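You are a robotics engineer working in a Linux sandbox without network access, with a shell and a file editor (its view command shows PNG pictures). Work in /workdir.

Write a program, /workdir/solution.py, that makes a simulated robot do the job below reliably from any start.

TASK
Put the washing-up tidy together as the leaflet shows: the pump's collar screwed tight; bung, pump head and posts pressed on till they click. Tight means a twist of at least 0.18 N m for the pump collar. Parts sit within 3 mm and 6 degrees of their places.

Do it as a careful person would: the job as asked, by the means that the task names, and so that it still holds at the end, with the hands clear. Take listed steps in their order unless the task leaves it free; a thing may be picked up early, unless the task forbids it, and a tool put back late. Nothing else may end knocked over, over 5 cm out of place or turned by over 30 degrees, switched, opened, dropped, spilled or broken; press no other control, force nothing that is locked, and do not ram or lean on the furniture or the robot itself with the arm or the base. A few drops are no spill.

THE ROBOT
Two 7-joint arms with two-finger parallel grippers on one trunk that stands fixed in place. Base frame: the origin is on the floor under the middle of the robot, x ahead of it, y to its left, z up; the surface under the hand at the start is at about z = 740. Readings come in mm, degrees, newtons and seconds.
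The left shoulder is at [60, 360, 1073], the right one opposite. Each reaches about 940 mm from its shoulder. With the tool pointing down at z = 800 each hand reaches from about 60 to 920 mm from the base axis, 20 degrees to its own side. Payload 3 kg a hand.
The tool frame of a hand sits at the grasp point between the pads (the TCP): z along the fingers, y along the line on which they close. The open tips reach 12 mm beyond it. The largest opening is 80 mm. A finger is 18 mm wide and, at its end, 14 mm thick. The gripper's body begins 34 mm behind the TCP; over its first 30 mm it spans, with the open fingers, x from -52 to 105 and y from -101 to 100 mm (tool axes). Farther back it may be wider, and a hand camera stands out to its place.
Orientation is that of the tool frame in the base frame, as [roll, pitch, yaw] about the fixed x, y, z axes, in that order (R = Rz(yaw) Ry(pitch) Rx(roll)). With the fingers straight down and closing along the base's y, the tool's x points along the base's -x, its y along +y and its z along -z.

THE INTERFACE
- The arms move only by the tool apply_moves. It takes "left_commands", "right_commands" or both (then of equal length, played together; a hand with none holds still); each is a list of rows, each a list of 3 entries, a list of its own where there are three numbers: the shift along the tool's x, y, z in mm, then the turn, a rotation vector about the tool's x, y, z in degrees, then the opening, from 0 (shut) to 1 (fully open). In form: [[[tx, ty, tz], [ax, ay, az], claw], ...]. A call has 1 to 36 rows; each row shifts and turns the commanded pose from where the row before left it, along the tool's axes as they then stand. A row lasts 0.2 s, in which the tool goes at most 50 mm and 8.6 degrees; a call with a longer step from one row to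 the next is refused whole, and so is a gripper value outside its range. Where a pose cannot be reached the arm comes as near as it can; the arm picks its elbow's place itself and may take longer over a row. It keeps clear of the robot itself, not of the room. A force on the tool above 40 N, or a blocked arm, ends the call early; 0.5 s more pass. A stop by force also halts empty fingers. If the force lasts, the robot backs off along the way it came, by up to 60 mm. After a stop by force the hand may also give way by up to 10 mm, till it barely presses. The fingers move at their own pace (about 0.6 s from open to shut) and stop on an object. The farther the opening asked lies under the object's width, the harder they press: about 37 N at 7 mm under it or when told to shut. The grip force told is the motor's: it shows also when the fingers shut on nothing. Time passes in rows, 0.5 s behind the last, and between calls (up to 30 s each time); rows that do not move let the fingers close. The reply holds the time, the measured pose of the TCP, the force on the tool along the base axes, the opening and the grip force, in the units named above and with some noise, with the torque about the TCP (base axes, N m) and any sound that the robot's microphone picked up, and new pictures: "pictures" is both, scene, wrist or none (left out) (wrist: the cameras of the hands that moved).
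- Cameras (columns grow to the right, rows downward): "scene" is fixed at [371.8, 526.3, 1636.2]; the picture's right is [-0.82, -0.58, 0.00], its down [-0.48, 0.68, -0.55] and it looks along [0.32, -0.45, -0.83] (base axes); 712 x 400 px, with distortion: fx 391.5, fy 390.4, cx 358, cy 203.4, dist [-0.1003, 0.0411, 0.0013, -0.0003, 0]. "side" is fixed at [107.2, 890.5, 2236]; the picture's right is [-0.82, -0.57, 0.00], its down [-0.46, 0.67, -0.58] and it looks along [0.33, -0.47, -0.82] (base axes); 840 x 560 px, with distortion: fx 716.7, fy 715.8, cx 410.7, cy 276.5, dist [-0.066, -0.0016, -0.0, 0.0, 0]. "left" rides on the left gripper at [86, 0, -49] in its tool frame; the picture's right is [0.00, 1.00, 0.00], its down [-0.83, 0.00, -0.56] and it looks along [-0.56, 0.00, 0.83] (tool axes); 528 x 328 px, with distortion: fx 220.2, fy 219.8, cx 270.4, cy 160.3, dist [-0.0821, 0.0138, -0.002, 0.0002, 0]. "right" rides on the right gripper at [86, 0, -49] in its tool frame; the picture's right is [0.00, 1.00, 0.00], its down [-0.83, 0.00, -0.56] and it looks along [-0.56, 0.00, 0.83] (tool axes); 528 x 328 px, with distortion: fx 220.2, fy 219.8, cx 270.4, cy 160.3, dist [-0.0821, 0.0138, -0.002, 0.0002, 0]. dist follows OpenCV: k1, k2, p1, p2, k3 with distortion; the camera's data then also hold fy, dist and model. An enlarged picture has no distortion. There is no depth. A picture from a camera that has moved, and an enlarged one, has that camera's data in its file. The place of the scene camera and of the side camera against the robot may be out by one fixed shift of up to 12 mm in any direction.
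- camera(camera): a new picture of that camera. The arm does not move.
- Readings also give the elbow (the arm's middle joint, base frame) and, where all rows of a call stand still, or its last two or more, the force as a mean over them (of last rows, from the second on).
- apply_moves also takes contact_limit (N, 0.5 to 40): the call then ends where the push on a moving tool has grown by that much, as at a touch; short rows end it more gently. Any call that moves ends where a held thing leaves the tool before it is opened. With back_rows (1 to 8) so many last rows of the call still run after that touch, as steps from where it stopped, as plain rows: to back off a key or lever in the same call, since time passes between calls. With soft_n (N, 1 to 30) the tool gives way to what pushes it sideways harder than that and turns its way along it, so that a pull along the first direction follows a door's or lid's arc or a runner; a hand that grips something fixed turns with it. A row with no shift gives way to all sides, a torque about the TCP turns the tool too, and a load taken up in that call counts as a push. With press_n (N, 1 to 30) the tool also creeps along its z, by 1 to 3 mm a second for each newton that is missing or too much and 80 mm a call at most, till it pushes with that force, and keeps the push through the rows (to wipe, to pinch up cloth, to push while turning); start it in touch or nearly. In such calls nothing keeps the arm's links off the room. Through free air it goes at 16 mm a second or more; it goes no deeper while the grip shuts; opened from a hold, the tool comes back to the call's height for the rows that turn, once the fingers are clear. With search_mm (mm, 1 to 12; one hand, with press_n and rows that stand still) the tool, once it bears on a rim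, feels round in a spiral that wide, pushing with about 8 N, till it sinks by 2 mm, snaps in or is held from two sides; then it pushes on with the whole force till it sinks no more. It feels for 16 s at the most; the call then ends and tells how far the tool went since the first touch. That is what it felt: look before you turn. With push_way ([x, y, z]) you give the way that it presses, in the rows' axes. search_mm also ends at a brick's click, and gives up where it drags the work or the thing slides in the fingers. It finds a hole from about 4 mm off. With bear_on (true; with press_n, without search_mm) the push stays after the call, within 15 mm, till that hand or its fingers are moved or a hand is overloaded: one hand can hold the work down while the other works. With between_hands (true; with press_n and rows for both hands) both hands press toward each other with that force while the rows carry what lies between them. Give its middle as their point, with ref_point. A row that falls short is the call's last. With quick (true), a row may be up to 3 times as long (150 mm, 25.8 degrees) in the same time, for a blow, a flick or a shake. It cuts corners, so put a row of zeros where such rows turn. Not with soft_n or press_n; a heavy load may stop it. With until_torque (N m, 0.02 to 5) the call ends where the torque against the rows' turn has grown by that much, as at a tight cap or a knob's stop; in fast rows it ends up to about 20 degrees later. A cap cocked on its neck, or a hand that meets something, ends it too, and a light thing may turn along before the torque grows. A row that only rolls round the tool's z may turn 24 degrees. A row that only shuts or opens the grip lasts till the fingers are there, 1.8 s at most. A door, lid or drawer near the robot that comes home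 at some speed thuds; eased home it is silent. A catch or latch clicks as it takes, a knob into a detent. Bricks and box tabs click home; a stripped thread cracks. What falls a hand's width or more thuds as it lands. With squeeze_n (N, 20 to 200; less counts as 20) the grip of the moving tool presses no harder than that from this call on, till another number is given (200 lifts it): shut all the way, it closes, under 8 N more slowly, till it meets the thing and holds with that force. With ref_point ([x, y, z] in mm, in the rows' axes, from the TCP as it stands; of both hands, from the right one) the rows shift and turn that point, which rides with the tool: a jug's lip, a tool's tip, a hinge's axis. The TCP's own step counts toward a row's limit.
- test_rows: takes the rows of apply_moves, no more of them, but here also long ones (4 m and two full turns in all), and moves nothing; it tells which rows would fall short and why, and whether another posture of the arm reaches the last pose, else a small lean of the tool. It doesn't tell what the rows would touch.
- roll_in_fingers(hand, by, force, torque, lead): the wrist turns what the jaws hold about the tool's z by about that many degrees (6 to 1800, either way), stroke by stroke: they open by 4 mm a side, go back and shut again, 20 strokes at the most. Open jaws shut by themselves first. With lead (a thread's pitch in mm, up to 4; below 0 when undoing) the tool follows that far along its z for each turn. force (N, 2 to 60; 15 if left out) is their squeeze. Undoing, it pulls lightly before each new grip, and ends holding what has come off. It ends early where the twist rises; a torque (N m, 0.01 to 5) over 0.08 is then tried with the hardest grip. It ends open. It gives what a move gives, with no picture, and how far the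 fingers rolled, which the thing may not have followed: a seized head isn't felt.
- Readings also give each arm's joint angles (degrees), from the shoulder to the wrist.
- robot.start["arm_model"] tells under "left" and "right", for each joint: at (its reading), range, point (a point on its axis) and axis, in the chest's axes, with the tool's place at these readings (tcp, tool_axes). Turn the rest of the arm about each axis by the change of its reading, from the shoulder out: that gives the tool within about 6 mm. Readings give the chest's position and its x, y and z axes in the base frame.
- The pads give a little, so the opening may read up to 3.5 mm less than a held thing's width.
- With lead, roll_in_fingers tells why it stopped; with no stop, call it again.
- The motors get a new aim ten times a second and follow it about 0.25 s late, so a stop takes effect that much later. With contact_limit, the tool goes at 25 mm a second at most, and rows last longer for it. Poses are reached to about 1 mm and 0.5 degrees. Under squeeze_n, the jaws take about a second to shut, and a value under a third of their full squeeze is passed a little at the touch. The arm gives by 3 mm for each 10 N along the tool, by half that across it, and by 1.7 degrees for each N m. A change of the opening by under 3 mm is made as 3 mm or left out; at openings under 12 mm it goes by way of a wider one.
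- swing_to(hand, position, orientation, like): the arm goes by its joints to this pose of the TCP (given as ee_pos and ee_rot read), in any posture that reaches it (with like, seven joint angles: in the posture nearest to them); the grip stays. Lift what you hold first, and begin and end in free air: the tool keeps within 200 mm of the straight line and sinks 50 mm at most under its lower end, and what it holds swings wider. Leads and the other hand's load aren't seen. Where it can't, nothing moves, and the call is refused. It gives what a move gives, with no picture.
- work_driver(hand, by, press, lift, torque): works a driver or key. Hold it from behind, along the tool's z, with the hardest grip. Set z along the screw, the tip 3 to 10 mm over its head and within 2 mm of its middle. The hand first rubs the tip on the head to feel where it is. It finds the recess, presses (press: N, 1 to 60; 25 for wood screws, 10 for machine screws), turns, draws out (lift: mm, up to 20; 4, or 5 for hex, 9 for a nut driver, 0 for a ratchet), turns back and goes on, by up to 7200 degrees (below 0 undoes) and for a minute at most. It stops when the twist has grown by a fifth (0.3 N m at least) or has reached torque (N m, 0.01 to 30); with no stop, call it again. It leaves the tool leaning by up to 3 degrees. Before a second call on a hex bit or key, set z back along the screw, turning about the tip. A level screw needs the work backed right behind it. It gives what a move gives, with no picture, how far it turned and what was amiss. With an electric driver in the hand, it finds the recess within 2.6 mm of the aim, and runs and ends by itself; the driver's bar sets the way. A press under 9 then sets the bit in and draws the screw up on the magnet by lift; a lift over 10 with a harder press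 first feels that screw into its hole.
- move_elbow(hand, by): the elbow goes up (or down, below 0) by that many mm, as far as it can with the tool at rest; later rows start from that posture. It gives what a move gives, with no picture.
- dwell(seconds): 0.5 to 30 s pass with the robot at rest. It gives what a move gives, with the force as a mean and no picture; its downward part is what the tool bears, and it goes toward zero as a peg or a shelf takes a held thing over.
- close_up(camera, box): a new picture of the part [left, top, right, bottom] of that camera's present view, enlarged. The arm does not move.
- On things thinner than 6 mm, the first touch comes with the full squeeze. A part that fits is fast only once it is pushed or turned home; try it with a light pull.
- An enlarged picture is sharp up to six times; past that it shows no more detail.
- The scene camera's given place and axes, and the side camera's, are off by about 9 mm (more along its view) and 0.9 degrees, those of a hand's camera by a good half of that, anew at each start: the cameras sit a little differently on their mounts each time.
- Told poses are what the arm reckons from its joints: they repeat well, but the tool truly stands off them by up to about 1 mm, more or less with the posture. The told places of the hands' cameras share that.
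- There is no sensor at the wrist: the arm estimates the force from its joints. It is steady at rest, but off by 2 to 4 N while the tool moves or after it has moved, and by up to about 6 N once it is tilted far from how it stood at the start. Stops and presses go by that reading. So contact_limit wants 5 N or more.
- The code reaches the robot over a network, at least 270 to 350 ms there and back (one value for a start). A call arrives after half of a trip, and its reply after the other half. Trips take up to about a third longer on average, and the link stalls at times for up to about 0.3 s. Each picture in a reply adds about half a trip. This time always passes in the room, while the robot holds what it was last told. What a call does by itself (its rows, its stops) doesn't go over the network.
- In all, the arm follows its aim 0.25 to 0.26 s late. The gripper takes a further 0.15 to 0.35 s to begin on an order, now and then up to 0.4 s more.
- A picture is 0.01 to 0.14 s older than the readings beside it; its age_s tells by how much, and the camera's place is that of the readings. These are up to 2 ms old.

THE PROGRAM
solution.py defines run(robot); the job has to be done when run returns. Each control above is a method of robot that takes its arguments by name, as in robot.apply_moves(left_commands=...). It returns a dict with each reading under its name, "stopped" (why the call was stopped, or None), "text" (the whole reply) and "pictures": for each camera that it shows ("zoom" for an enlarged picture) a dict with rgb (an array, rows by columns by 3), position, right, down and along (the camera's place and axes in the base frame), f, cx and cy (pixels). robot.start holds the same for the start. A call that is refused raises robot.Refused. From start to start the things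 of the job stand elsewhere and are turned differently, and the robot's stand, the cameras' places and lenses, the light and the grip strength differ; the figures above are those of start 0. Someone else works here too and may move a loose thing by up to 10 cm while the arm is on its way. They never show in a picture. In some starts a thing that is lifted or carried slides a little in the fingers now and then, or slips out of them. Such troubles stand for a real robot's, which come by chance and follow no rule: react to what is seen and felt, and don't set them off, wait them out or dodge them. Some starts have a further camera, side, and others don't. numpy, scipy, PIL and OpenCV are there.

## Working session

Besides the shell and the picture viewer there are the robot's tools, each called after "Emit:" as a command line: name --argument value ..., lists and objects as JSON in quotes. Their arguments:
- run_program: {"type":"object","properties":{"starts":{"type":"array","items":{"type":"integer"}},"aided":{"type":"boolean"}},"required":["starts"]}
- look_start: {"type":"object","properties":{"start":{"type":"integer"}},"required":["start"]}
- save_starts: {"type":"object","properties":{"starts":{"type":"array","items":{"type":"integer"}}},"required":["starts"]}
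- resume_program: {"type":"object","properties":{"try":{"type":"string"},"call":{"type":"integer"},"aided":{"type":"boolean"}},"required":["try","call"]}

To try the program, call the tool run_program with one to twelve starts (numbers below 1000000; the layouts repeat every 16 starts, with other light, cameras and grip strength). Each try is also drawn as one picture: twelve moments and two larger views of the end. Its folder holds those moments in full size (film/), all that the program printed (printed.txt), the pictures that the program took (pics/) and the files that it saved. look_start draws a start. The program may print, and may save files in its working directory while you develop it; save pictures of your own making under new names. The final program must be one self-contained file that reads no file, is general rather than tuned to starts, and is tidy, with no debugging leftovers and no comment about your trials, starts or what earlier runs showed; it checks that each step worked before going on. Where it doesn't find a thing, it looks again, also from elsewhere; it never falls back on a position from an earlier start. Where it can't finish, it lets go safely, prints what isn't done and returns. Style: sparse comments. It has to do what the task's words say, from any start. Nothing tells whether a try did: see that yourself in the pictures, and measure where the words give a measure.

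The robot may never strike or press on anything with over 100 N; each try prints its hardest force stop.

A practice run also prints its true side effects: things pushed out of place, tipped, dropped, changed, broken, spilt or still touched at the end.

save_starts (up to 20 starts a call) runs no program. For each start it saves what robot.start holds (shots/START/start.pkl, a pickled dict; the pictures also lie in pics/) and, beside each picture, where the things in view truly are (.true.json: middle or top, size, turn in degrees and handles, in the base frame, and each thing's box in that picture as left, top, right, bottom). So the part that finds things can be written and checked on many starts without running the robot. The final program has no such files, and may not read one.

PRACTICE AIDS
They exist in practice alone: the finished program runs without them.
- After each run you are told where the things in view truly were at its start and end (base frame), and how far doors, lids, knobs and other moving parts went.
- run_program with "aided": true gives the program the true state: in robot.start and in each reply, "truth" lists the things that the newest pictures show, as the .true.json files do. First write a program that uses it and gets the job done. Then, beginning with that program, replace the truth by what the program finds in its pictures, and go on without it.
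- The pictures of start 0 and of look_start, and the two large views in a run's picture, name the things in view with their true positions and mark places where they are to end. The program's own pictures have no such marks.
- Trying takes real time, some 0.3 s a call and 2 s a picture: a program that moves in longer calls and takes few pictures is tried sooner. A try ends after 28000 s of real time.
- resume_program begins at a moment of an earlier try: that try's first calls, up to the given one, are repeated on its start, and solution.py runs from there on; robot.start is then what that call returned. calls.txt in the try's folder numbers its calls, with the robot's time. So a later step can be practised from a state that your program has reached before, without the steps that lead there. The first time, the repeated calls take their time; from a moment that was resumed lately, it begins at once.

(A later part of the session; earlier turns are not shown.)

```bash
cd /workdir && cat src/e_arm.py src/f_plan.py; cat debug.py build.sh
```

```text
# ---------------------------------------------------------------- moving an arm

class Trouble(Exception):
    """A step did not go as planned; the message says how."""


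def dot(a, b):
    return (a * b).sum(-1, keepdims=True)


class Arm:
    """Keeps the commanded pose (aim), the measured one (at) and what the hand holds."""

    def __init__(self, robot, name):
        self.robot, self.name, self.side = robot, name, 1 if name == "left" else -1
        self.shoulder = np.add(robot.start["chest position"], robot.start["arm_model"][name]["point"][0])
        self.lens, self.load, self.held, self.dropped, self.heard = Lens(), None, None, None, ""
        self.offers = 0
        self.read(robot.start)
        self.aim, self.opening = self.at, min(80, self.width)

    def read(self, reply):
        R = Rotation.from_euler("xyz", reply[f"{self.name}_ee_rot"], degrees=True).as_matrix()
        self.at, self.width = pose(R, reply[f"{self.name}_ee_pos"]), reply[f"{self.name}_grip_width"]
        self.twist, self.stopped = reply[f"{self.name}_wrist_torque"][2], reply.get("stopped") or ""
        self.heard += str(reply.get("heard") or "")

    def posture(self, T):
        """For tool poses, with the elbow up: wrist, elbow, the wrist's bend, its swing aside, and the hand's roll."""
        z, flange = T[..., :3, 2], T[..., :3, 3] - 207 * T[..., :3, 2]
        wrist = flange - 88 * unit((flange - self.shoulder) * [1, 1, 0])
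        for _ in range(4):
            stretch = np.linalg.norm(wrist - self.shoulder, axis=-1, keepdims=True)
            along, left = unit(wrist - self.shoulder), unit(np.cross(UP, wrist - self.shoulder))
            cos = np.clip((326.6 ** 2 + stretch ** 2 - 392.8 ** 2) / (2 * 326.6 * stretch), -1, 1)
            elbow = self.shoulder + 326.6 * (cos * along + np.sqrt(1 - cos ** 2) * np.cross(along, left))
            forearm = 0.978 * unit(wrist - elbow) + 0.21 * np.cross(left, unit(wrist - elbow))
            square = forearm - dot(forearm, z) * z
            sense = np.where(dot(square, np.cross(z, left)) < 0, -1, 1)
            out = unit(square) * sense
            wrist = flange - 88 * out
        bend = sense * np.arccos(np.clip(dot(forearm, z), -1, 1))
        swing = np.arccos(np.clip(dot(np.cross(out, z), left), -1, 1))
        roll = self.side * np.arctan2(dot(np.cross(out, T[..., :3, 0]), z), -dot(out, T[..., :3, 0]))
        bend, swing, roll = np.degrees([bend, swing, roll])[..., 0]
        return wrist, elbow, bend, swing, wrap(roll + 45) - 45

    def strain(self, T):
        """A cost for holding the tool at these poses, infinite out of reach."""
        wrist, _, bend, swing, roll = self.posture(T)
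        stretch = np.linalg.norm(wrist - self.shoulder, axis=-1)
        tilt = np.degrees(np.arccos(np.clip(-T[..., 2, 2], -1, 1)))
        excess = [(stretch - 660) / 18, (330 - stretch) / 30, (30 - bend) / 14, (swing - 45) / 18,
                  (abs(roll + 45) - 70) / 35, tilt / 22, (-60 - self.side * T[..., 1, 3]) / 80]
        able = (stretch < 718) & (stretch > 240) & (bend > -20) & (bend < 150) & (abs(roll + 45) < 155) & (tilt < 65)
        return np.where(able, (np.maximum(excess, 0) ** 2).sum(0), np.inf)

    def bodies(self, T, opening):
        wrist, elbow = self.posture(T)[:2]
        return [(fingers(round(opening)), T), (PALM, T), (FOREARM, pose(aligning(UP, elbow - wrist), wrist))]

    def coordinates(self, T):
        """Place, tilt and a yaw that is unwrapped as the last joint goes."""
        tilt = aligning(-UP, T[:3, 2])
        near = heading(T[:3, 3] - self.shoulder) + self.side * self.posture(T)[4]
        return np.r_[T[:3, 3], rotvec(tilt)[:2], near + wrap(heading(tilt.T @ -T[:3, 0]) - near)]

    @staticmethod
    def placed(c):
        return pose(rotation([c[3], c[4], 0]), c[:3]) @ turn("z", c[5]) @ DOWN

    def leg(self, a, b, pace):
        """Poses, one a row, that ease from coordinates a to b."""
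        degrees = np.linalg.norm(b[3:5] - a[3:5]) + abs(b[5] - a[5])
        rows = max(np.linalg.norm(b[:3] - a[:3]) / pace, degrees / 7.5)
        if rows < 0.002:
            return []
        speeds = np.r_[0.3, 0.65, np.ones(int(np.ceil(rows)) - 1), 0.65, 0.3] if rows > 0.3 else np.ones(1)
        return [self.placed(a + (b - a) * f) for f in np.cumsum(speeds) / speeds.sum()]

    def rows(self, poses):
        steps = [unstep(inv(a) @ b).tolist() for a, b in zip([self.aim, *poses], poses)]
        return {f"{self.name}_commands": [[d[:3], d[3:], self.opening / 80] for d in steps]}

    def play(self, poses, **options):
        """Runs the poses, one a row; returns whether all were run."""
        for first in range(0, len(poses), 36):
            some = poses[first:first + 36]
            self.read(self.robot.apply_moves(**self.rows(some), pictures="none", **options))
            if self.stopped:
                way = unit(some[-1][:3, 3] - self.aim[:3, 3])
                along = shift(*way * (way @ (self.at - self.aim)[:3, 3])) @ self.aim
                self.aim = along if "contact_limit" in options and gap(along, self.at)[0] < 5 else self.at
                if "left the tool" in self.stopped and self.load is not None:
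                    self.load.pose = self.at @ self.held
                    self.dropped, self.load = self.load, None
                    raise Trouble(f"the {self.dropped.kind.name} slipped out of the fingers")
                return False
            self.aim = some[-1]
        return True

    def able(self, route):
        """Whether the robot says that it can follow a route of coordinates."""
        count = max(1, 34 // (len(route) - 1))
        poses = [self.placed(a + (b - a) * (k + 1) / count) for a, b in zip(route, route[1:]) for k in range(count)][-36:]
        return "every row is in reach" in self.robot.test_rows(**self.rows(poses))["text"]

    def follow(self, route, pace=None):
        """Goes through free air along a route of coordinates."""
        pace = pace or (30 if self.load else 45)
        if not self.play([T for a, b in zip(route, route[1:]) for T in self.leg(a, b, pace)]):
            raise Trouble(f"the {self.name} arm was stopped: {self.stopped}")
        error = unstep(inv(self.aim) @ self.at)
        far = np.linalg.norm(error[:3]) > 3 or np.linalg.norm(error[3:]) > 2
        self.aim = self.aim @ step(error * (1 if far else 0.3))
        if far:
            raise Trouble(f"the {self.name} arm fell short of its aim")

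    def line(self, T, pace=None):
        a, b = self.coordinates(self.aim), self.coordinates(T)
        b[5] = a[5] + wrap(b[5] - a[5])
        self.follow([a, b], pace)

    def trim(self, T):
        """Takes out what is left of the error between the tool and a pose close by."""
        for _ in range(4):
            distance, degrees = gap(self.at, T)
            if distance < 0.25 and degrees < 0.15:
                break
            self.play([self.aim @ inv(self.at) @ T])

    def feel(self, vector, force, pace=4.0):
        """Shifts the tool until it meets this force; returns whether it did."""
        count = int(np.ceil(np.linalg.norm(vector) / pace))
        return not self.play([shift(*np.multiply(vector, (k + 1) / count)) @ self.aim for k in range(count)],
                             contact_limit=force)

    def grip(self, opening):
        self.opening = min(80, opening)
        self.play([self.aim] * 2)

    def look(self, points, screens=()):
        """An enlarged picture of the hand's camera that holds the points."""
        q = apply(inv(self.at @ MOUNT @ step(self.lens.offset)), points)
        xy = np.clip(q[:, :2] / np.maximum(q[:, 2:], 1), -1.5, 1.5)
        r2 = dot(xy, xy)
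        size = np.array([528, 328])
        uv = np.clip(size / 2 + 220 * xy * (1 - 0.08 * r2 + 0.014 * r2 * r2), 0, size)
        half = size / 2 * np.clip(((uv.max(0) - uv.min(0) + 20) / size).max(), 1 / 6, 1)
        middle = np.clip((uv.max(0) + uv.min(0)) / 2, half, size - half)
        return self.close_up([*middle - half, *middle + half], screens)

    def close_up(self, box, screens=()):
        picture = self.robot.close_up(camera=self.name, box=[float(v) for v in box])["pictures"]["zoom"]
        return View(picture, self.lens, [(fingers(round(self.width)), self.at), *screens])


# ---------------------------------------------------------------- planning

STANDOFF = 70
Move = collections.namedtuple("Move", "cost arm width take put")


def clearance(shape, T, cloud, far=30.0):
    near = cloud[((cloud - apply(T, shape.middle)) ** 2).sum(1) < (shape.reach + far) ** 2]
    near = apply(inv(T), near)
    near = near[((near > shape.corners.min(0) - far) & (near < shape.corners.max(0) + far)).all(1)]
    return min(far, shape.distance(near).min()) if len(near) else far


def lowest(shape, T):
    return (T[..., 2, :3] @ shape.corners.T).min(-1) + T[..., 2, 3]


def opening_for(width):
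    return min(80, round(width + 14))


class Planner:
    def __init__(self, bench, arms):
        self.bench, self.arms, self.banned = bench, arms, []

    def route(self, arm, goal):
        """Coordinates that lead up, over and down, no higher than need be."""
        a, b = arm.coordinates(arm.aim), arm.coordinates(goal)
        cloud = self.bench.cloud(arm.load)

        def clear(c):
            T = arm.placed(c)
            bodies = arm.bodies(T, max(arm.opening, arm.width))
            bodies += [(arm.load.kind.shape, T @ arm.held)] if arm.load else []
            return all(lowest(*body) > self.bench.ground(c[:3]) + 15 and clearance(*body, cloud) > 17 for body in bodies)

        way = np.linspace(a, b, 2 + int(np.linalg.norm((b - a) * [1, 1, 0.5, 3, 3, 2]) / 22))
        for c in way:
            while not clear(c):
                c[2] += 10
                if c[2] > 1350:
                    raise Trouble("there is no clear way for the hand")
        # The route is a string drawn taut over these heights.
        heights = maximum_filter1d(way[:, 2] - np.linspace(a[2], b[2], len(way)), 3) + np.linspace(a[2], b[2], len(way))
        route, k = [a, np.r_[a[:2], heights[0], a[3:]]], 0
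        while k < len(way) - 1:
            slopes = (heights[k + 1:] - heights[k]) / np.arange(1, len(way) - k)
            k += 1 + np.flatnonzero(slopes > slopes.max() - 0.3)[-1]
            route.append(np.r_[way[k, :2], heights[k], way[k, 3:]])
        return route + [b]

    def crowding(self, arm, T, opening, cloud):
        """A cost for how near the hand comes to things at a grip and on its ways in and out."""
        ways = [T @ shift(z=-d) for d in (0, 10, 25, 45, STANDOFF)]
        ways += [shift(z=d) @ P for P, rises in ((T, (15, 45, 90)), (ways[-1], (40, 100))) for d in rises]
        least = np.full(3, 30.0)
        for P in ways:
            least = np.minimum(least, [clearance(*body, cloud) for body in arm.bodies(P, opening)])
            if (least < [0.8, 3.5, 8]).any():
                return np.inf
        return (np.maximum(([5, 18, 28] - least) / [2.5, 6, 8], 0) ** 2).sum()

    def strains(self, arm, tools, opening):
        strains = np.full(tools.shape[:-2], np.inf)
        above = (tools[..., 2, 2] < -0.4) & (lowest(PALM, tools) > self.bench.level + 3.5)
        if above.any():
            T = tools[above]
            clear = lowest(fingers(opening), T) > self.bench.ground(T[:, :3, 3]) + 0.9
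            strains[above] = np.where(clear & (arm.posture(T)[0][:, 2] > self.bench.level + 95), arm.strain(T), np.inf)
        for banned, T in self.banned:
            if banned is arm:
                strains[np.abs(tools - T)[..., :3, :].max(-2) @ [1, 1, 1, 0.004] < 0.15] = np.inf
        return strains

    def best(self, arm, tools, opening, cloud, limit=np.inf):
        """The cheapest of some tool poses and its cost, if that is under the limit."""
        strains, found = self.strains(arm, tools, opening), None
        for k in np.argsort(strains):
            if strains[k] >= limit:
                break
            cost = strains[k] + self.crowding(arm, tools[k], opening, cloud)
            if cost < limit:
                limit, found = cost, tools[k]
        return (limit, found) if found is not None else (np.inf, None)

    def move(self, thing, start, goals, limit=np.inf):
        """The cheapest way to take a thing at the start pose and put it at one of the goals, or None."""
        kind, options, found = thing.kind, [], None
        rest = self.bench.cloud(thing)
        cloud = np.vstack([rest, apply(start, kind.shape.skin(4))])
        for arm, (grip, width, cost) in itertools.product(self.arms, kind.grips):
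            takes, opening = start @ kind.twins @ grip, opening_for(width)
            first = cost + self.strains(arm, takes, opening).min()
            if first < limit:
                puts = (np.array(goals)[:, None] @ kind.twins @ grip).reshape(-1, 4, 4)
                options.append((first, self.strains(arm, puts, opening).min(), cost, arm, width, takes, puts))
        for first, second, cost, arm, width, takes, puts in sorted(options, key=lambda option: option[0] + option[1]):
            if first + second >= limit:
                break
            more, take = self.best(arm, takes, opening_for(width), cloud, limit - second - cost)
            if take is not None:
                most, put = self.best(arm, puts, opening_for(width), rest, limit - more - cost)
                if put is not None:
                    limit = cost + more + most
                    found = Move(limit, arm, width, take, put @ inv(take) @ start)
        return found

    def room(self, but, above=0):
        """A function for the distance from table points to the nearest thing that stands higher than above."""
        cloud = self.bench.cloud(but)
        points = np.vstack([cloud[cloud[:, 2] > TABLE + above, :2], [[0, 0]]])
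        tree = cKDTree(np.unique(np.round(points / 5), axis=0) * 5)
        return lambda places: tree.query(places[..., :2], distance_upper_bound=200)[0].clip(0, 200)

    def spots(self, thing, count=4):
        """Free places on the table, well apart, the roomiest first."""
        grid = np.mgrid[450:780:15, -330:400:15].reshape(2, -1).T.astype(float)
        room, tall = np.minimum(self.room(thing)(grid), self.bench.margin(grid)), self.room(thing, 40)(grid)
        cost = (np.maximum([(thing.kind.shape.reach + 80 - room) / 20, (170 - tall) / 40], 0) ** 2).sum(0)
        cost += (((grid - [560, 0]) / [120, 300]) ** 2).sum(1) + 100 * (room < thing.kind.shape.reach + 10)
        found = []
        for place in grid[np.argsort(cost)[:np.count_nonzero(cost < 100)]]:
            if len(found) < count and all(np.linalg.norm(place - other) > 130 for other in found):
                found.append(place)
        return found

    def laid(self, thing):
        """Poses in which a thing could be set down on the table."""
        return [shift(*spot, TABLE) @ turn("z", yaw) @ rest for spot in self.spots(thing) for rest in thing.kind.laid
                for yaw in range(0, 360 if rest[2, 2] < 0.99 else max(30, 360 // thing.kind.fold), 30)]

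    def promise(self, thing, poses, goals):
        """For each pose, a bound on the cost of taking the thing from there to a goal."""
        kind, bounds = thing.kind, np.full(len(poses), np.inf)
        for arm, (grip, width, cost) in itertools.product(self.arms, kind.grips):
            cost += self.strains(arm, np.array(goals)[:, None] @ (kind.twins @ grip), opening_for(width)).min()
            if cost < np.inf:
                takes = np.array(poses)[:, None] @ (kind.twins @ grip)
                bounds = np.minimum(bounds, cost + self.strains(arm, takes, opening_for(width)).min(1))
        return bounds

    def fitting(self, thing, goals):
        """The next move toward a goal, and whether it ends there; otherwise it sets the thing down to be taken anew."""
        direct = self.move(thing, thing.pose, goals)
        if direct and direct.cost < 16:
            return direct, True
        poses = self.laid(thing)
        if not poses or not self.move(thing, thing.pose, poses):
            return direct, True
        limit, found = direct.cost - 4 if direct else np.inf, None
        bounds = self.promise(thing, poses, goals)
        for tried, k in enumerate(np.argsort(bounds)[:40]):
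            if bounds[k] >= limit or (found and tried > 8):
                break
            second = self.move(thing, poses[k], goals, limit)
            first = second and self.move(thing, thing.pose, [poses[k]], 2 * (limit - second.cost))
            if first:
                limit, found = first.cost / 2 + second.cost, first
        for gain in (0.4, -0.3):
            nearer = [T for T in poses if T[2, 2] > thing.pose[2, 2] + gain]
            if nearer and not (found or direct):
                found = self.move(thing, thing.pose, nearer)
        return (found, False) if found else (direct, True)

    def base_places(self, base):
        """Poses of the base from which both hands can work at ease, the best first, with their costs."""
        poses = np.array([base.pose] + [shift(x, y, TABLE) @ turn("z", yaw) for x in range(490, 680, 20)
                                        for y in range(-120, 170, 20) for yaw in range(0, 360, 15)])

        def spots(*points):
            return (poses[:, None] @ np.array([[*p, 0, 1] for p in points])[..., None])[..., :3, 0]

        outline = spots(*itertools.product(np.linspace(-132, 132, 9), (-60, 0, 60)))
        room = np.minimum(self.room(base)(outline), self.bench.margin(outline)).min(1)
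        low, tall = (self.room(base, z)(spots((WELL, ROW), (0, ROW), (RING, ROW))).min(1) for z in (10, 45))
        excess = [(75 - room) / 22, (160 - low) / 15, (190 - tall) / 35, (430 - outline[..., 0].min(1)) / 25]
        for arm, points in zip(self.arms, ([(WELL, ROW), (0, ROW)], [BOSS, (-BOSS[0], BOSS[1]), (RING, ROW)])):
            excess += list((np.linalg.norm((spots(*points) - arm.shoulder)[..., :2], axis=-1).T - 620) / 55)
        costs = (np.maximum(excess, 0) ** 2).sum(0) + 1000 * (room < 14)
        costs[0] -= 1.5
        return [(costs[k], poses[k], k == 0) for k in np.argsort(costs)]

    def viewpoints(self, arm, target, distance, slant, yaws=range(0, 360, 20)):
        """Tool poses from which the camera looks at a target, at a slant from straight down."""
        return np.array([shift(*target) @ turn("z", yaw) @ turn("y", -slant) @ DOWN @ shift(z=-distance) @ ACROSS
                         @ inv(MOUNT) for yaw in yaws])


# ---- development hooks
import pickle, time, traceback
np.set_printoptions(suppress=True, precision=1, linewidth=220)
LOG = open("log.txt", "w", buffering=1)
NM={'tidy base':'base','square soap flask':'flask','pump tube':'tube','sponge divider':'divider','brush holder':'cup','bamboo bar':'bar','pump collar':'collar','pump head':'head','drain bung':'bung','rail post':'post','pump insert':'pump tray','rail insert':'rail tray','tidy leaflet':'leaflet'}
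D = dict(n=0, depth=0, truth=[], clock=0, views=0, job=None)
def log(*a): print("%4d %4.0f %s" % (D["n"], D["clock"], "  " * D["depth"]) + " ".join(str(x) for x in a), file=LOG)
def show(x):
    if isinstance(x, np.ndarray) and x.shape == (4, 4): return "<%.1f %.1f %.1f t%.1f y%.1f>" % (*x[:3, 3], min(angle(x[:3, 2], UP), angle(x[:3, 2], -UP)), heading(x[:, 0]))
    if isinstance(x, Thing): return x.kind.name + show(x.pose)
    if isinstance(x, (Arm, Kind, Seat)): return x.name
    if isinstance(x, Move): return "Move(%.1f %s w%.0f %s -> %s)" % (x.cost, x.arm.name, x.width, show(x.take), show(x.put))
    if isinstance(x, View): return "v%d" % x.n
    if isinstance(x, (float, np.floating)): return "%.2f" % x
    if isinstance(x, (tuple, list)): return "(" + " ".join(show(y) for y in x[:4]) + ")"
    if isinstance(x, np.ndarray): return str(x) if x.size < 7 else "arr"
    return str(x) if isinstance(x, (int, str, bool, np.bool_, type(None))) else "."
def err(kind, T):
    m = apply(T, kind.shape.middle); c = [np.array(t["centre"]) - m for t in D["truth"] if NM.get(t["name"]) == kind.name]
    ts = [t for t in D["truth"] if NM.get(t["name"]) == kind.name]
    if not c: return ""
    k = int(np.argmin(np.linalg.norm(c, axis=1)))
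    return "truth-est %s tilt %s dyaw %.1f" % (c[k], ts[k]["tilt"], wrap(ts[k]["yaw"] - heading(T[:, 0]), 360 / kind.fold))
class Spy:
    def __init__(s, robot): s.r, s.start, s.Refused = robot, robot.start, robot.Refused
    def __getattr__(s, name):
        def call(**kw):
            r = getattr(s.r, name)(**kw); D["n"] += 1; D["clock"] = r.get("clock", D["clock"])
            if r.get("truth"): D["truth"] = r["truth"]
            h = "left" if "left_commands" in kw or kw.get("hand") == "left" else "right"
            if name == "test_rows":
                if "every row" not in r["text"]: log("test_rows", r["text"][:300].replace("\n", " "))
            elif name == "apply_moves" and D.get("screw") and r[h + "_gripper_force"] > 5: log("twist", r[h + "_wrist_torque"][2], r[h + "_ee_rot"][2], r[h + "_force"])
            elif name != "close_up" and (r.get("stopped") or r.get("heard") or "contact_limit" in kw or name != "apply_moves"):
                log("~", name[:5], kw.get("contact_limit", ""), np.array(r[h + "_ee_pos"]), "F", r[h + "_force"], "T", r[h + "_wrist_torque"][2], "w", r[h + "_grip_width"], r.get("heard") or "", r.get("fingers rolled") or "", (r.get("stopped") or "")[:70])
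            return r
        return call
def trace(cls, name, after=None, enter=True):
    f = getattr(cls, name)
    def g(self, *a, **k):
        t0 = time.process_time()
        if name in ("screw", "height"): D["screw"] = name == "screw"
        if enter: log(name, *[show(x) for x in a])
        D["depth"] += 1
        try: r = f(self, *a, **k)
        finally: D["depth"] -= 1
        dt = time.process_time() - t0
        if r is not None or after or not enter: log(name, "=", show(r), after(self, r, *a) if after else "", "[%.0fs]" % dt if dt > 2 else "")
        return r
    setattr(cls, name, g)
def draw(view, items, tag):
    im = cv2.resize(view.rgb[:, :, ::-1], None, fx=1.5, fy=1.5, interpolation=cv2.INTER_CUBIC)
    for sh, T in items:
        _, uv, _ = view.outline(sh, T, [i for i in items if i[1] is not T], 700)
        for u in np.round((uv + .5) * 1.5 - .5).astype(int): im[u[1], u[0]] = (255, 0, 255)
    im = im[::-1, ::-1].copy(); cv2.putText(im, "v%d %s" % (view.n, tag), (3, 14), 0, .5, (0, 255, 255), 1)
    cv2.imwrite("v%03d.png" % view.n, im)
_vinit = View.__init__
def vinit(self, picture, lens, screens):
    _vinit(self, picture, lens, screens); D["views"] += 1; self.n = D["views"]; D["view"] = self
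    job = D["job"]; arm = [a for a in job.arms if a.lens is lens][0]
    pickle.dump(dict(jpg=cv2.imencode(".png", self.rgb)[1], pic={k: v for k, v in picture.items() if k != "rgb"}, hand=arm.name, offset=lens.offset, wood=lens.wood, at=arm.at, width=arm.width,
                     load=arm.load and arm.load.kind.name, held=arm.held, things=[(t.kind.name, t.pose) for t in job.bench.things], truth=D["truth"]), VIEWS); VIEWS.flush()
VIEWS = open("views.pkl", "wb")
View.__init__ = vinit
def after_sight(job, r, view, thing, *a): draw(view, job.bench.solids(), "sight " + thing.kind.name); return show(thing) + " " + err(thing.kind, thing.pose)
def after_inspect(job, r, arm, *a):
    draw(r, job.bench.solids(), "held")
    return "%s held %s m %.2f %s" % (show(arm.load), unstep(inv(D["held"]) @ arm.held), r.match(arm.load.kind.shape, arm.load.pose, job.bench.solids(arm.load))[0], err(arm.load.kind, arm.load.pose))
def after_height(job, r, index): thing = job.fitted[index]; draw(D["view"], job.bench.solids(), "height"); return show(thing) + " m %.2f " % D["view"].match(thing.kind.shape, thing.pose, job.bench.solids(thing))[0] + err(thing.kind, thing.pose)
def after_pick(job, r, thing, move): D["held"] = move.arm.held; return "w %.1f" % move.arm.width
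def after_survey(job, r):
    return "\n" + "\n".join("            " + show(t) for t in job.bench.things) + "\n            " + " ".join(str(a.lens.offset) for a in job.arms)
trace(Job, "sight", after_sight, False); trace(Job, "inspect", after_inspect, False); trace(Job, "height", after_height, False); trace(Job, "pick", after_pick); trace(Job, "survey", after_survey)
for n in "fetch seek set_down insert press poke_home screw fit_part centre_base calibrate bring secure".split(): trace(Job, n)
trace(Job, "recalibrate", lambda job, r: " ".join(str(np.round(a.lens.offset, 2).tolist()) for a in job.arms) + err(job.base.kind, job.base.pose))
trace(Planner, "fitting", None, False); trace(Bench, "search", lambda b, r, scan, kind, *a: kind.name, False)
_refit = Bench.refit
def refit(self, views, kind, T, reach, but=None, **k):
    r = _refit(self, views, kind, T, reach, but, **k)
    if not k: log("refit", kind.name, "%.2f/%.2f" % r[1:], "moved", unstep(inv(T) @ r[0]))
    return r
Bench.refit = refit
_tinit = Trouble.__init__
def tinit(self, text): Exception.__init__(self, text); log("TROUBLE", text)
Trouble.__init__ = tinit
def run(robot):
    D["job"] = job = Job(Spy(robot))
    try: job.run()
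    except Exception: log(traceback.format_exc()); raise
    finally: log("cpu %.0f" % time.process_time())
#!/bin/bash
cd /workdir
if [ "$1" = final ]; then cat src/[a-z]_*.py > solution.py; else cat src/[a-z]_*.py debug.py > solution.py; fi
python3 -m py_compile solution.py && wc -l solution.py; rm -rf __pycache__
```

```bash
cd /workdir && head -230 runs/016_start16/log.txt | cut -c1-220
```

```text
   0    0 survey
  38   31   search = (0.85 <735.6 72.8 740.0 t0.0 y-175.6>) base [7s]
  38   31   calibrate <735.6 72.8 740.0 t0.0 y-175.6> (320) 14
  58   72   calibrate = <735.3 62.8 740.0 t0.0 y-176.0>  
  58   72   refit leaflet 0.91/0.62 moved [-1.1 -2.2 -0.  -0.   0.  -0.2]
  58   72   search = (0.91 <761.6 449.5 740.0 t0.0 y-100.0>) pump tray [4s]
  58   72   search = (0.97 <740.0 -240.4 740.0 t0.0 y-98.2>) rail tray [3s]
  58   72   search = (1.16 <854.8 254.4 738.3 t0.0 y23.5>) flask [4s]
  58   72   search = (1.20 <822.2 -192.3 745.0 t0.0 y7.5>) cup 
  58   72   search = (1.18 <719.9 -277.9 745.0 t0.0 y81.5>) divider 
  58   72   search = (1.08 <730.0 -198.8 745.0 t0.0 y81.8>) divider 
  58   72   search = (1.03 <828.2 386.9 748.2 t0.0 y7.5>) tube [2s]
  58   72   search = (1.10 <732.1 509.3 745.0 t0.0 y7.5>) collar 
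  58   72   search = (0.94 <721.7 451.0 745.0 t0.0 y-99.6>) head 
  58   72   search = (1.03 <786.3 406.5 755.1 t83.6 y-86.8>) bung [3s]
  58   72   search = (1.10 <829.5 -284.1 745.0 t0.0 y7.5>) post [5s]
  58   72   search = (1.07 <821.8 -338.7 745.0 t0.0 y7.5>) post [3s]
  58   72   search = (1.14 <726.1 -42.2 740.4 t0.2 y1.9>) bar [2s]
  58   72 survey = None 
            base<735.3 62.8 740.0 t0.0 y-176.0>
            leaflet<1027.8 -50.9 740.0 t0.0 y-90.2>
            pump tray<761.6 449.5 740.0 t0.0 y-100.0>
            rail tray<740.0 -240.4 740.0 t0.0 y-98.2>
            flask<854.8 254.4 738.3 t0.0 y23.5>
            cup<822.2 -192.3 745.0 t0.0 y7.5>
            divider<719.9 -277.9 745.0 t0.0 y81.5>
            divider<730.0 -198.8 745.0 t0.0 y81.8>
            tube<828.2 386.9 748.2 t0.0 y7.5>
            collar<732.1 509.3 745.0 t0.0 y7.5>
            head<721.7 451.0 745.0 t0.0 y-99.6>
            bung<786.3 406.5 755.1 t83.6 y-86.8>
            post<829.5 -284.1 745.0 t0.0 y7.5>
            post<821.8 -338.7 745.0 t0.0 y7.5>
            bar<726.1 -42.2 740.4 t0.2 y1.9>
            [-6.9  2.8 -1.9  0.2 -0.2  0.5] [ 1.8  3.3  2.4  0.2  0.2 -0.1] [44s]
  58   72 centre_base
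  58   72   pick base<735.3 62.8 740.0 t0.0 y-176.0> Move(1.7 left w69 <709.6 73.0 775.0 t10.0 y4.0> -> <490.0 -80.0 740.0 t0.0 y-90.0>)
  63  114       refit base 0.82/0.80 moved [-0.6 -0.   0.   0.   0.   0.1]
  63  114     sight = True base<735.9 62.8 740.0 t0.0 y-175.9> truth-est [-0.9 -1.8 -0.5] tilt 0 dyaw -0.1 
  69  123     ~ apply 9 [709.7  73.1 775.1] F [-0.8, -0.4, -0.2] T 0.28 w 79.9   
  71  127   pick = None w 69.1 
  71  127   set_down left (<490.0 -80.0 740.0 t0.0 y-90.0>)
  71  127     bring left (<490.0 -80.0 740.0 t0.0 y-90.0>) 24
  73  135       TROUBLE the left arm fell short of its aim
  73  135 centre_base
  73  135   set_down left (<555.0 165.0 739.5 t0.0 y0.0> <555.0 165.0 739.5 t0.0 y30.0> <555.0 165.0 739.5 t0.0 y60.0> <555.0 165.0 739.5 t0.0 y90.0>)
  73  135     bring left (<555.0 165.0 739.5 t0.0 y0.0> <555.0 165.0 739.5 t0.0 y30.0> <555.0 165.0 739.5 t0.0 y60.0> <555.0 165.0 739.5 t0.0 y90.0>) 24
  75  136       ~ apply  [ 478.7 -105.   799.4] F [0.1, -0.5, 0.7] T 0.12 w 0.0   stopped in row 1 (left hand): the held thing left the tool; the comman
  75  136       TROUBLE the base slipped out of the fingers
  75  136 recalibrate
  75  136   calibrate <490.4 -79.1 764.3 t0.1 y-89.3> (175 300) 5
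 113  187   TROUBLE the cameras do not agree on the base
 113  187 seek base<490.4 -79.1 764.3 t0.1 y-89.3>
 121  204   search = (1.12 <490.7 -81.3 740.0 t0.0 y-90.6>) base [3s]
 121  204 seek base<490.7 -81.3 740.0 t0.0 y-90.6>
 127  218   search = (1.12 <491.0 -81.1 740.0 t0.0 y-90.2>) base [3s]
 127  218 recalibrate
 127  218   calibrate <491.0 -81.1 740.0 t0.0 y-90.2> (175 300) 5
 165  273   calibrate = <490.8 -81.3 740.0 t0.0 y-90.1>  [5s]
 165  273 recalibrate = None [-7.24, 4.26, -1.39, 0.41, -0.19, 0.29] [-0.05, 3.41, 2.48, 0.2, 0.41, -0.38]truth-est [-0.8 -0.7 -0.5] tilt 0 dyaw 0.1 [5s]
 165  273 fit_part 0
 165  273   fetch bung
 165  273     fitting = (Move(6.4 left w23 <773.2 406.2 762.1 t21.9 y33.2> -> <542.1 285.0 750.1 t83.5 y90.0>) False)  [21s]
 165  273     pick bung<786.3 406.5 755.1 t83.6 y-86.8> Move(6.4 left w23 <773.2 406.2 762.1 t21.9 y33.2> -> <542.1 285.0 750.1 t83.5 y90.0>)
 170  308         refit bung 0.84/0.83 moved [-0.3  0.2  1.8 -0.   0.5 -0.1]
 170  308       sight = True bung<784.5 406.7 755.0 t83.6 y-86.3> truth-est [ 0.3 -0.8  0.4] tilt 96 dyaw 0.3 
 176  317       ~ apply 9 [771.3 406.  761.3] F [-1.3, 0.1, 0.7] T 0.1 w 36.7   
 178  321     pick = None w 20.3 
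 178  321     set_down left (<542.1 285.0 750.1 t83.5 y90.0>)
 178  321       bring left (<542.1 285.0 750.1 t83.5 y90.0>) 24
 181  332       bring = <542.1 285.0 750.1 t83.5 y90.0>  
 182  332       inspect = v61 bung<542.9 284.6 774.2 t83.6 y90.1> held [-0.  0. -0. -0. -0. -0.] m 0.14 truth-est [ 0.2 -0.6  0.3] tilt 95 dyaw -5.1 
 184  337       ~ apply 6.5 [556.  284.8 756.2] F [-0.1, 0.6, -0.7] T -0.13 w 15.7   stopped in row 9 (left hand): the force on the tool changed by as much
 187  341         refit bung 0.23/0.36 moved [-8.9  0.1  0.8  0.   6.1 -0.9]
 187  341       sight = False bung<542.7 285.2 750.1 t83.6 y90.0> truth-est [-0.6 -0.2 -0.6] tilt 96 dyaw -1.0 
 187  341       seek bung<542.7 285.2 750.1 t83.6 y90.0>
 193  352         search = (1.01 <544.1 278.2 750.0 t84.0 y127.2>) bung 
 193  352 fit_part = False  [24s]
 193  352 fit_part 0
 193  352   fetch bung
 193  352     fitting = (Move(9.4 left w14 <564.4 293.5 757.3 t48.0 y-142.8> -> <478.8 -81.3 756.5 t10.0 y-104.9>) True)  
 193  352     pick bung<544.1 278.2 750.0 t84.0 y127.2> Move(9.4 left w14 <564.4 293.5 757.3 t48.0 y-142.8> -> <478.8 -81.3 756.5 t10.0 y-104.9>)
 196  359         refit bung 0.80/0.84 moved [ 0.2  0.   0.4  0.  -1.8  0.2]
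 196  359       sight = True bung<544.4 278.6 750.0 t84.0 y125.4> truth-est [ 0.1 -1.  -0.6] tilt 96 dyaw -6.4 
 202  368       ~ apply 9 [564.7 292.7 757. ] F [-1.0, 0.8, -0.4] T -0.01 w 27.7   
 204  372     pick = None w 12.6 
 204  372   fetch = left  
 204  372   insert left bung
 204  372     bring left (<478.8 -81.3 756.5 t10.0 y-90.1> <478.8 -81.3 756.5 t10.0 y-75.1> <478.8 -81.3 756.5 t10.0 y-60.1> <478.8 -81.3 756.5 t10.0 y-45.1>) 19.20
 205  372       test_rows left hand would fall short: row 15, 16, 17, 18, 19, 20, 21, 22, 23, 24, 25, 26, 27, 28 (row 15: joint 1 at its end (1 is at the shoulder); short by 19.0 mm and 10.0 degrees; another posture of t
 206  372       test_rows left hand would fall short: row 15, 16, 17, 18, 19, 20, 21, 22, 23, 24, 25, 26, 27, 28 (row 15: joint 1, 2 at its end (1 is at the shoulder); short by 7.0 mm and 4.0 degrees; another posture of 
 207  372       test_rows left hand would fall short: row 17, 18, 19, 20, 21, 22, 23, 24, 25, 26, 27, 28 (row 17: joint 1, 2 at its end (1 is at the shoulder); short by 8.0 mm and 4.0 degrees; another posture of the arm 
 208  372       test_rows left hand would fall short: row 19, 20, 21, 22, 23, 24, 25, 26, 27, 28 (row 19: joint 1, 2 at its end (1 is at the shoulder); short by 9.0 mm and 4.0 degrees; another posture of the arm reaches 
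 208  372       TROUBLE the bung cannot be put down as it is held
 208  372 fit_part 0
 208  372   insert left bung
 208  372     bring left (<478.8 -81.3 756.5 t10.0 y-90.1> <478.8 -81.3 756.5 t10.0 y-75.1> <478.8 -81.3 756.5 t10.0 y-60.1> <478.8 -81.3 756.5 t10.0 y-45.1>) 19.20
 211  388     bring = <478.8 -81.3 756.5 t10.0 y-60.3>  
 212  388     inspect = v66 bung<478.9 -81.3 774.3 t10.1 y-60.4> held [-0.1 -0.5 -1.3 -0.  -0.   0. ] m 0.76 truth-est [ 0.3 -1.1  0.9] tilt 10 dyaw 0.4 
 212  388       refit base 0.56/0.61 moved [ 0.6 -0.9  0.   0.   0.  -0.5]
 212  388     sight = True base<490.0 -82.0 740.0 t0.0 y-90.6> truth-est [ 0.  -0.  -0.5] tilt 0 dyaw 0.6 
 214  392     ~ apply 8 [482.4 -77.6 790.3] F [-1.2, 0.7, -0.2] T 0.05 w 13.1   
 219  398     ~ apply 11 [482.2 -78.1 785.3] F [-0.4, 1.7, 1.0] T 0.02 w 13.1   stopped in row 7 (left hand): the force on the tool changed by as much
 219  398   insert = False  
 222  402     refit bung 0.19/0.53 moved [-0.5 -0.6  0.7  1.1 -3.3  0.5]
 222  402   sight = False bung<477.8 -81.9 758.5 t10.2 y-60.5> truth-est [-12.6  -6.5  -8.3] tilt 105 dyaw -6.5 
 222  402 fit_part = False  
 222  402 seek bung<477.8 -81.9 758.5 t10.2 y-60.5>
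 228  413   search = (0 None) bung [2s]
 228  413   survey
 264  444     refit leaflet 0.84/0.61 moved [ 1.3 12.2  0.   0.   0.  -0.2]
 264  444     search = (1.08 <490.9 -81.0 740.0 t0.0 y-90.2>) base [10s]
 264  444     search = (0.90 <757.8 448.5 740.0 t0.0 y-98.9>) pump tray [5s]
 264  444     search = (0.94 <740.6 -239.4 740.0 t0.0 y-98.2>) rail tray [4s]
 264  444     search = (1.14 <852.8 254.6 738.3 t0.0 y23.3>) flask [4s]
 264  444     search = (1.19 <822.1 -191.4 745.0 t0.0 y7.5>) cup 
 264  444     search = (1.18 <719.1 -277.6 745.0 t0.0 y82.0>) divider 
 264  444     search = (0 None) divider 
 264  444     search = (0.95 <699.1 -193.3 776.1 t89.8 y81.4>) divider [3s]
 264  444     search = (1.03 <825.2 387.1 749.1 t0.0 y7.5>) tube 
 264  444     search = (1.17 <730.2 508.9 745.0 t0.0 y7.5>) collar 
 264  444     search = (0.91 <720.2 450.7 745.0 t0.0 y-99.5>) head [2s]
 264  444     search = (0 None) bung [3s]
 264  444     search = (0 None) bung 
 264  444     search = (1.14 <829.3 -283.4 745.0 t0.0 y7.5>) post [6s]
 264  444     search = (1.07 <821.6 -338.0 745.0 t0.0 y7.5>) post [4s]
 264  444     search = (1.15 <725.5 -41.6 740.4 t1.1 y2.1>) bar [3s]
 264  444   survey = None 
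            base<490.9 -81.0 740.0 t0.0 y-90.2>
            leaflet<1039.2 -50.3 740.0 t0.0 y-90.2>
            pump tray<757.8 448.5 740.0 t0.0 y-98.9>
            rail tray<740.6 -239.4 740.0 t0.0 y-98.2>
            flask<852.8 254.6 738.3 t0.0 y23.3>
            cup<822.1 -191.4 745.0 t0.0 y7.5>
            divider<719.1 -277.6 745.0 t0.0 y82.0>
            divider<699.1 -193.3 776.1 t89.8 y81.4>
            tube<825.2 387.1 749.1 t0.0 y7.5>
            collar<730.2 508.9 745.0 t0.0 y7.5>
            head<720.2 450.7 745.0 t0.0 y-99.5>
            post<829.3 -283.4 745.0 t0.0 y7.5>
            post<821.6 -338.0 745.0 t0.0 y7.5>
            bar<725.5 -41.6 740.4 t1.1 y2.1>
            [-7.2  4.3 -1.4  0.4 -0.2  0.3] [-0.   3.4  2.5  0.2  0.4 -0.4] [51s]
 264  444 fit_part 0
 264  444   fetch bung
 264  444     survey
 302  507       refit leaflet 0.87/0.69 moved [ 0.9  0.8  0.  -0.  -0.  -0.2]
 302  507       search = (1.10 <490.9 -81.0 740.0 t0.0 y-90.2>) base [8s]
 302  507       search = (0.93 <761.1 450.0 740.0 t0.0 y-100.4>) pump tray [4s]
 302  507       search = (0.91 <739.3 -239.2 740.0 t0.0 y-98.1>) rail tray [3s]
 302  507       search = (1.17 <852.7 254.8 738.3 t0.0 y23.6>) flask [3s]
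 302  507       search = (1.21 <822.1 -191.3 745.0 t0.0 y7.5>) cup 
 302  507       search = (0 None) divider 
 302  507       search = (0.91 <687.3 -272.6 776.8 t89.3 y79.9>) divider 
 302  507       search = (0 None) divider 
 302  507       search = (0.86 <700.3 -198.3 776.7 t89.5 y79.5>) divider 
 302  507       search = (1.03 <827.9 387.8 745.0 t0.0 y7.5>) tube 
 302  507       search = (1.12 <730.0 508.5 745.0 t0.0 y7.5>) collar 
 302  507       search = (0.92 <720.1 450.6 745.0 t0.0 y-99.5>) head 
 302  507       search = (0 None) bung [3s]
 302  507       search = (0 None) bung 
 302  507       search = (1.15 <829.1 -283.3 745.0 t0.0 y7.5>) post [4s]
 302  507       search = (1.10 <821.4 -337.6 745.0 t0.1 y7.5>) post [3s]
 302  507       search = (1.23 <725.6 -41.4 740.4 t1.5 y2.1>) bar [2s]
 302  507     survey = None 
            base<490.9 -81.0 740.0 t0.0 y-90.2>
            leaflet<1027.8 -49.9 740.0 t0.0 y-90.2>
            pump tray<761.1 450.0 740.0 t0.0 y-100.4>
            rail tray<739.3 -239.2 740.0 t0.0 y-98.1>
            flask<852.7 254.8 738.3 t0.0 y23.6>
            cup<822.1 -191.3 745.0 t0.0 y7.5>
            divider<687.3 -272.6 776.8 t89.3 y79.9>
            divider<700.3 -198.3 776.7 t89.5 y79.5>
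            tube<827.9 387.8 745.0 t0.0 y7.5>
            collar<730.0 508.5 745.0 t0.0 y7.5>
            head<720.1 450.6 745.0 t0.0 y-99.5>
            post<829.1 -283.3 745.0 t0.0 y7.5>
            post<821.4 -337.6 745.0 t0.1 y7.5>
            bar<725.6 -41.4 740.4 t1.5 y2.1>
            [-7.2  4.3 -1.4  0.4 -0.2  0.3] [-0.   3.4  2.5  0.2  0.4 -0.4] [41s]
 302  507     TROUBLE the bung was not found
 302  507 fit_part 0
 302  507   fetch bung
 302  507     survey
 340  570       refit leaflet 0.91/0.62 moved [ 1.   0.1 -0.  -0.  -0.  -0.4]
 340  570       search = (1.10 <490.8 -81.2 740.0 t0.0 y-90.1>) base [6s]
 340  570       search = (0.91 <760.3 450.0 740.0 t0.0 y-99.8>) pump tray [3s]
 340  570       search = (0.97 <739.9 -239.4 740.0 t0.0 y-98.1>) rail tray [2s]
 340  570       search = (1.16 <852.8 254.9 738.3 t0.0 y23.5>) flask [3s]
 340  570       search = (1.22 <822.3 -191.3 745.0 t0.0 y7.5>) cup 
 340  570       search = (1.21 <718.3 -277.6 745.0 t0.0 y82.2>) divider 
 340  570       search = (0 None) divider 
 340  570       search = (0.91 <699.4 -196.7 776.9 t89.2 y81.0>) divider 
 340  570       search = (1.02 <825.1 387.4 749.5 t0.0 y7.5>) tube 
 340  570       search = (1.09 <730.1 508.9 745.0 t0.0 y7.5>) collar 
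 340  570       search = (0.94 <720.1 450.7 745.0 t0.0 y-99.8>) head 
 340  570       search = (0 None) bung 
 340  570       search = (0 None) bung 
 340  570       search = (1.09 <829.4 -283.5 745.0 t0.0 y7.5>) post [3s]
 340  570       search = (1.07 <821.3 -337.7 745.0 t0.0 y7.5>) post [3s]
 340  570       search = (1.16 <725.7 -41.4 740.4 t0.9 y2.2>) bar 
 340  570     survey = None 
            base<490.8 -81.2 740.0 t0.0 y-90.1>
            leaflet<1027.1 -50.0 740.0 t0.0 y-90.4>
            pump tray<760.3 450.0 740.0 t0.0 y-99.8>
            rail tray<739.9 -239.4 740.0 t0.0 y-98.1>
            flask<852.8 254.9 738.3 t0.0 y23.5>
            cup<822.3 -191.3 745.0 t0.0 y7.5>
            divider<718.3 -277.6 745.0 t0.0 y82.2>
            divider<699.4 -196.7 776.9 t89.2 y81.0>
            tube<825.1 387.4 749.5 t0.0 y7.5>
            collar<730.1 508.9 745.0 t0.0 y7.5>
            head<720.1 450.7 745.0 t0.0 y-99.8>
            post<829.4 -283.5 745.0 t0.0 y7.5>
            post<821.3 -337.7 745.0 t0.0 y7.5>
            bar<725.7 -41.4 740.4 t0.9 y2.2>
            [-7.2  4.3 -1.4  0.4 -0.2  0.3] [-0.   3.4  2.5  0.2  0.4 -0.4] [34s]
 340  570     TROUBLE the bung was not found
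 340  570 fit_part 0
 340  570   fetch bung
 340  570     survey
 376  629       refit leaflet 0.82/0.59 moved [ 0.4  2.5  0.  -0.   0.  -0.3]
 376  629       search = (1.07 <491.1 -81.2 740.0 t0.0 y-90.1>) base [6s]
 376  629       search = (0.93 <761.4 450.0 740.0 t0.0 y-99.8>) pump tray [3s]
 376  629       search = (0.95 <740.8 -239.3 740.0 t0.0 y-98.3>) rail tray [3s]
 376  629       search = (1.15 <853.3 255.1 738.3 t0.0 y23.3>) flask [3s]
 376  629       search = (1.18 <822.8 -191.1 745.0 t0.0 y7.5>) cup 
 376  629       search = (1.16 <719.1 -277.5 745.0 t0.0 y81.9>) divider 
 376  629       search = (0 None) divider 
 376  629       search = (0.88 <700.3 -193.2 777.6 t88.4 y77.6>) divider 
```

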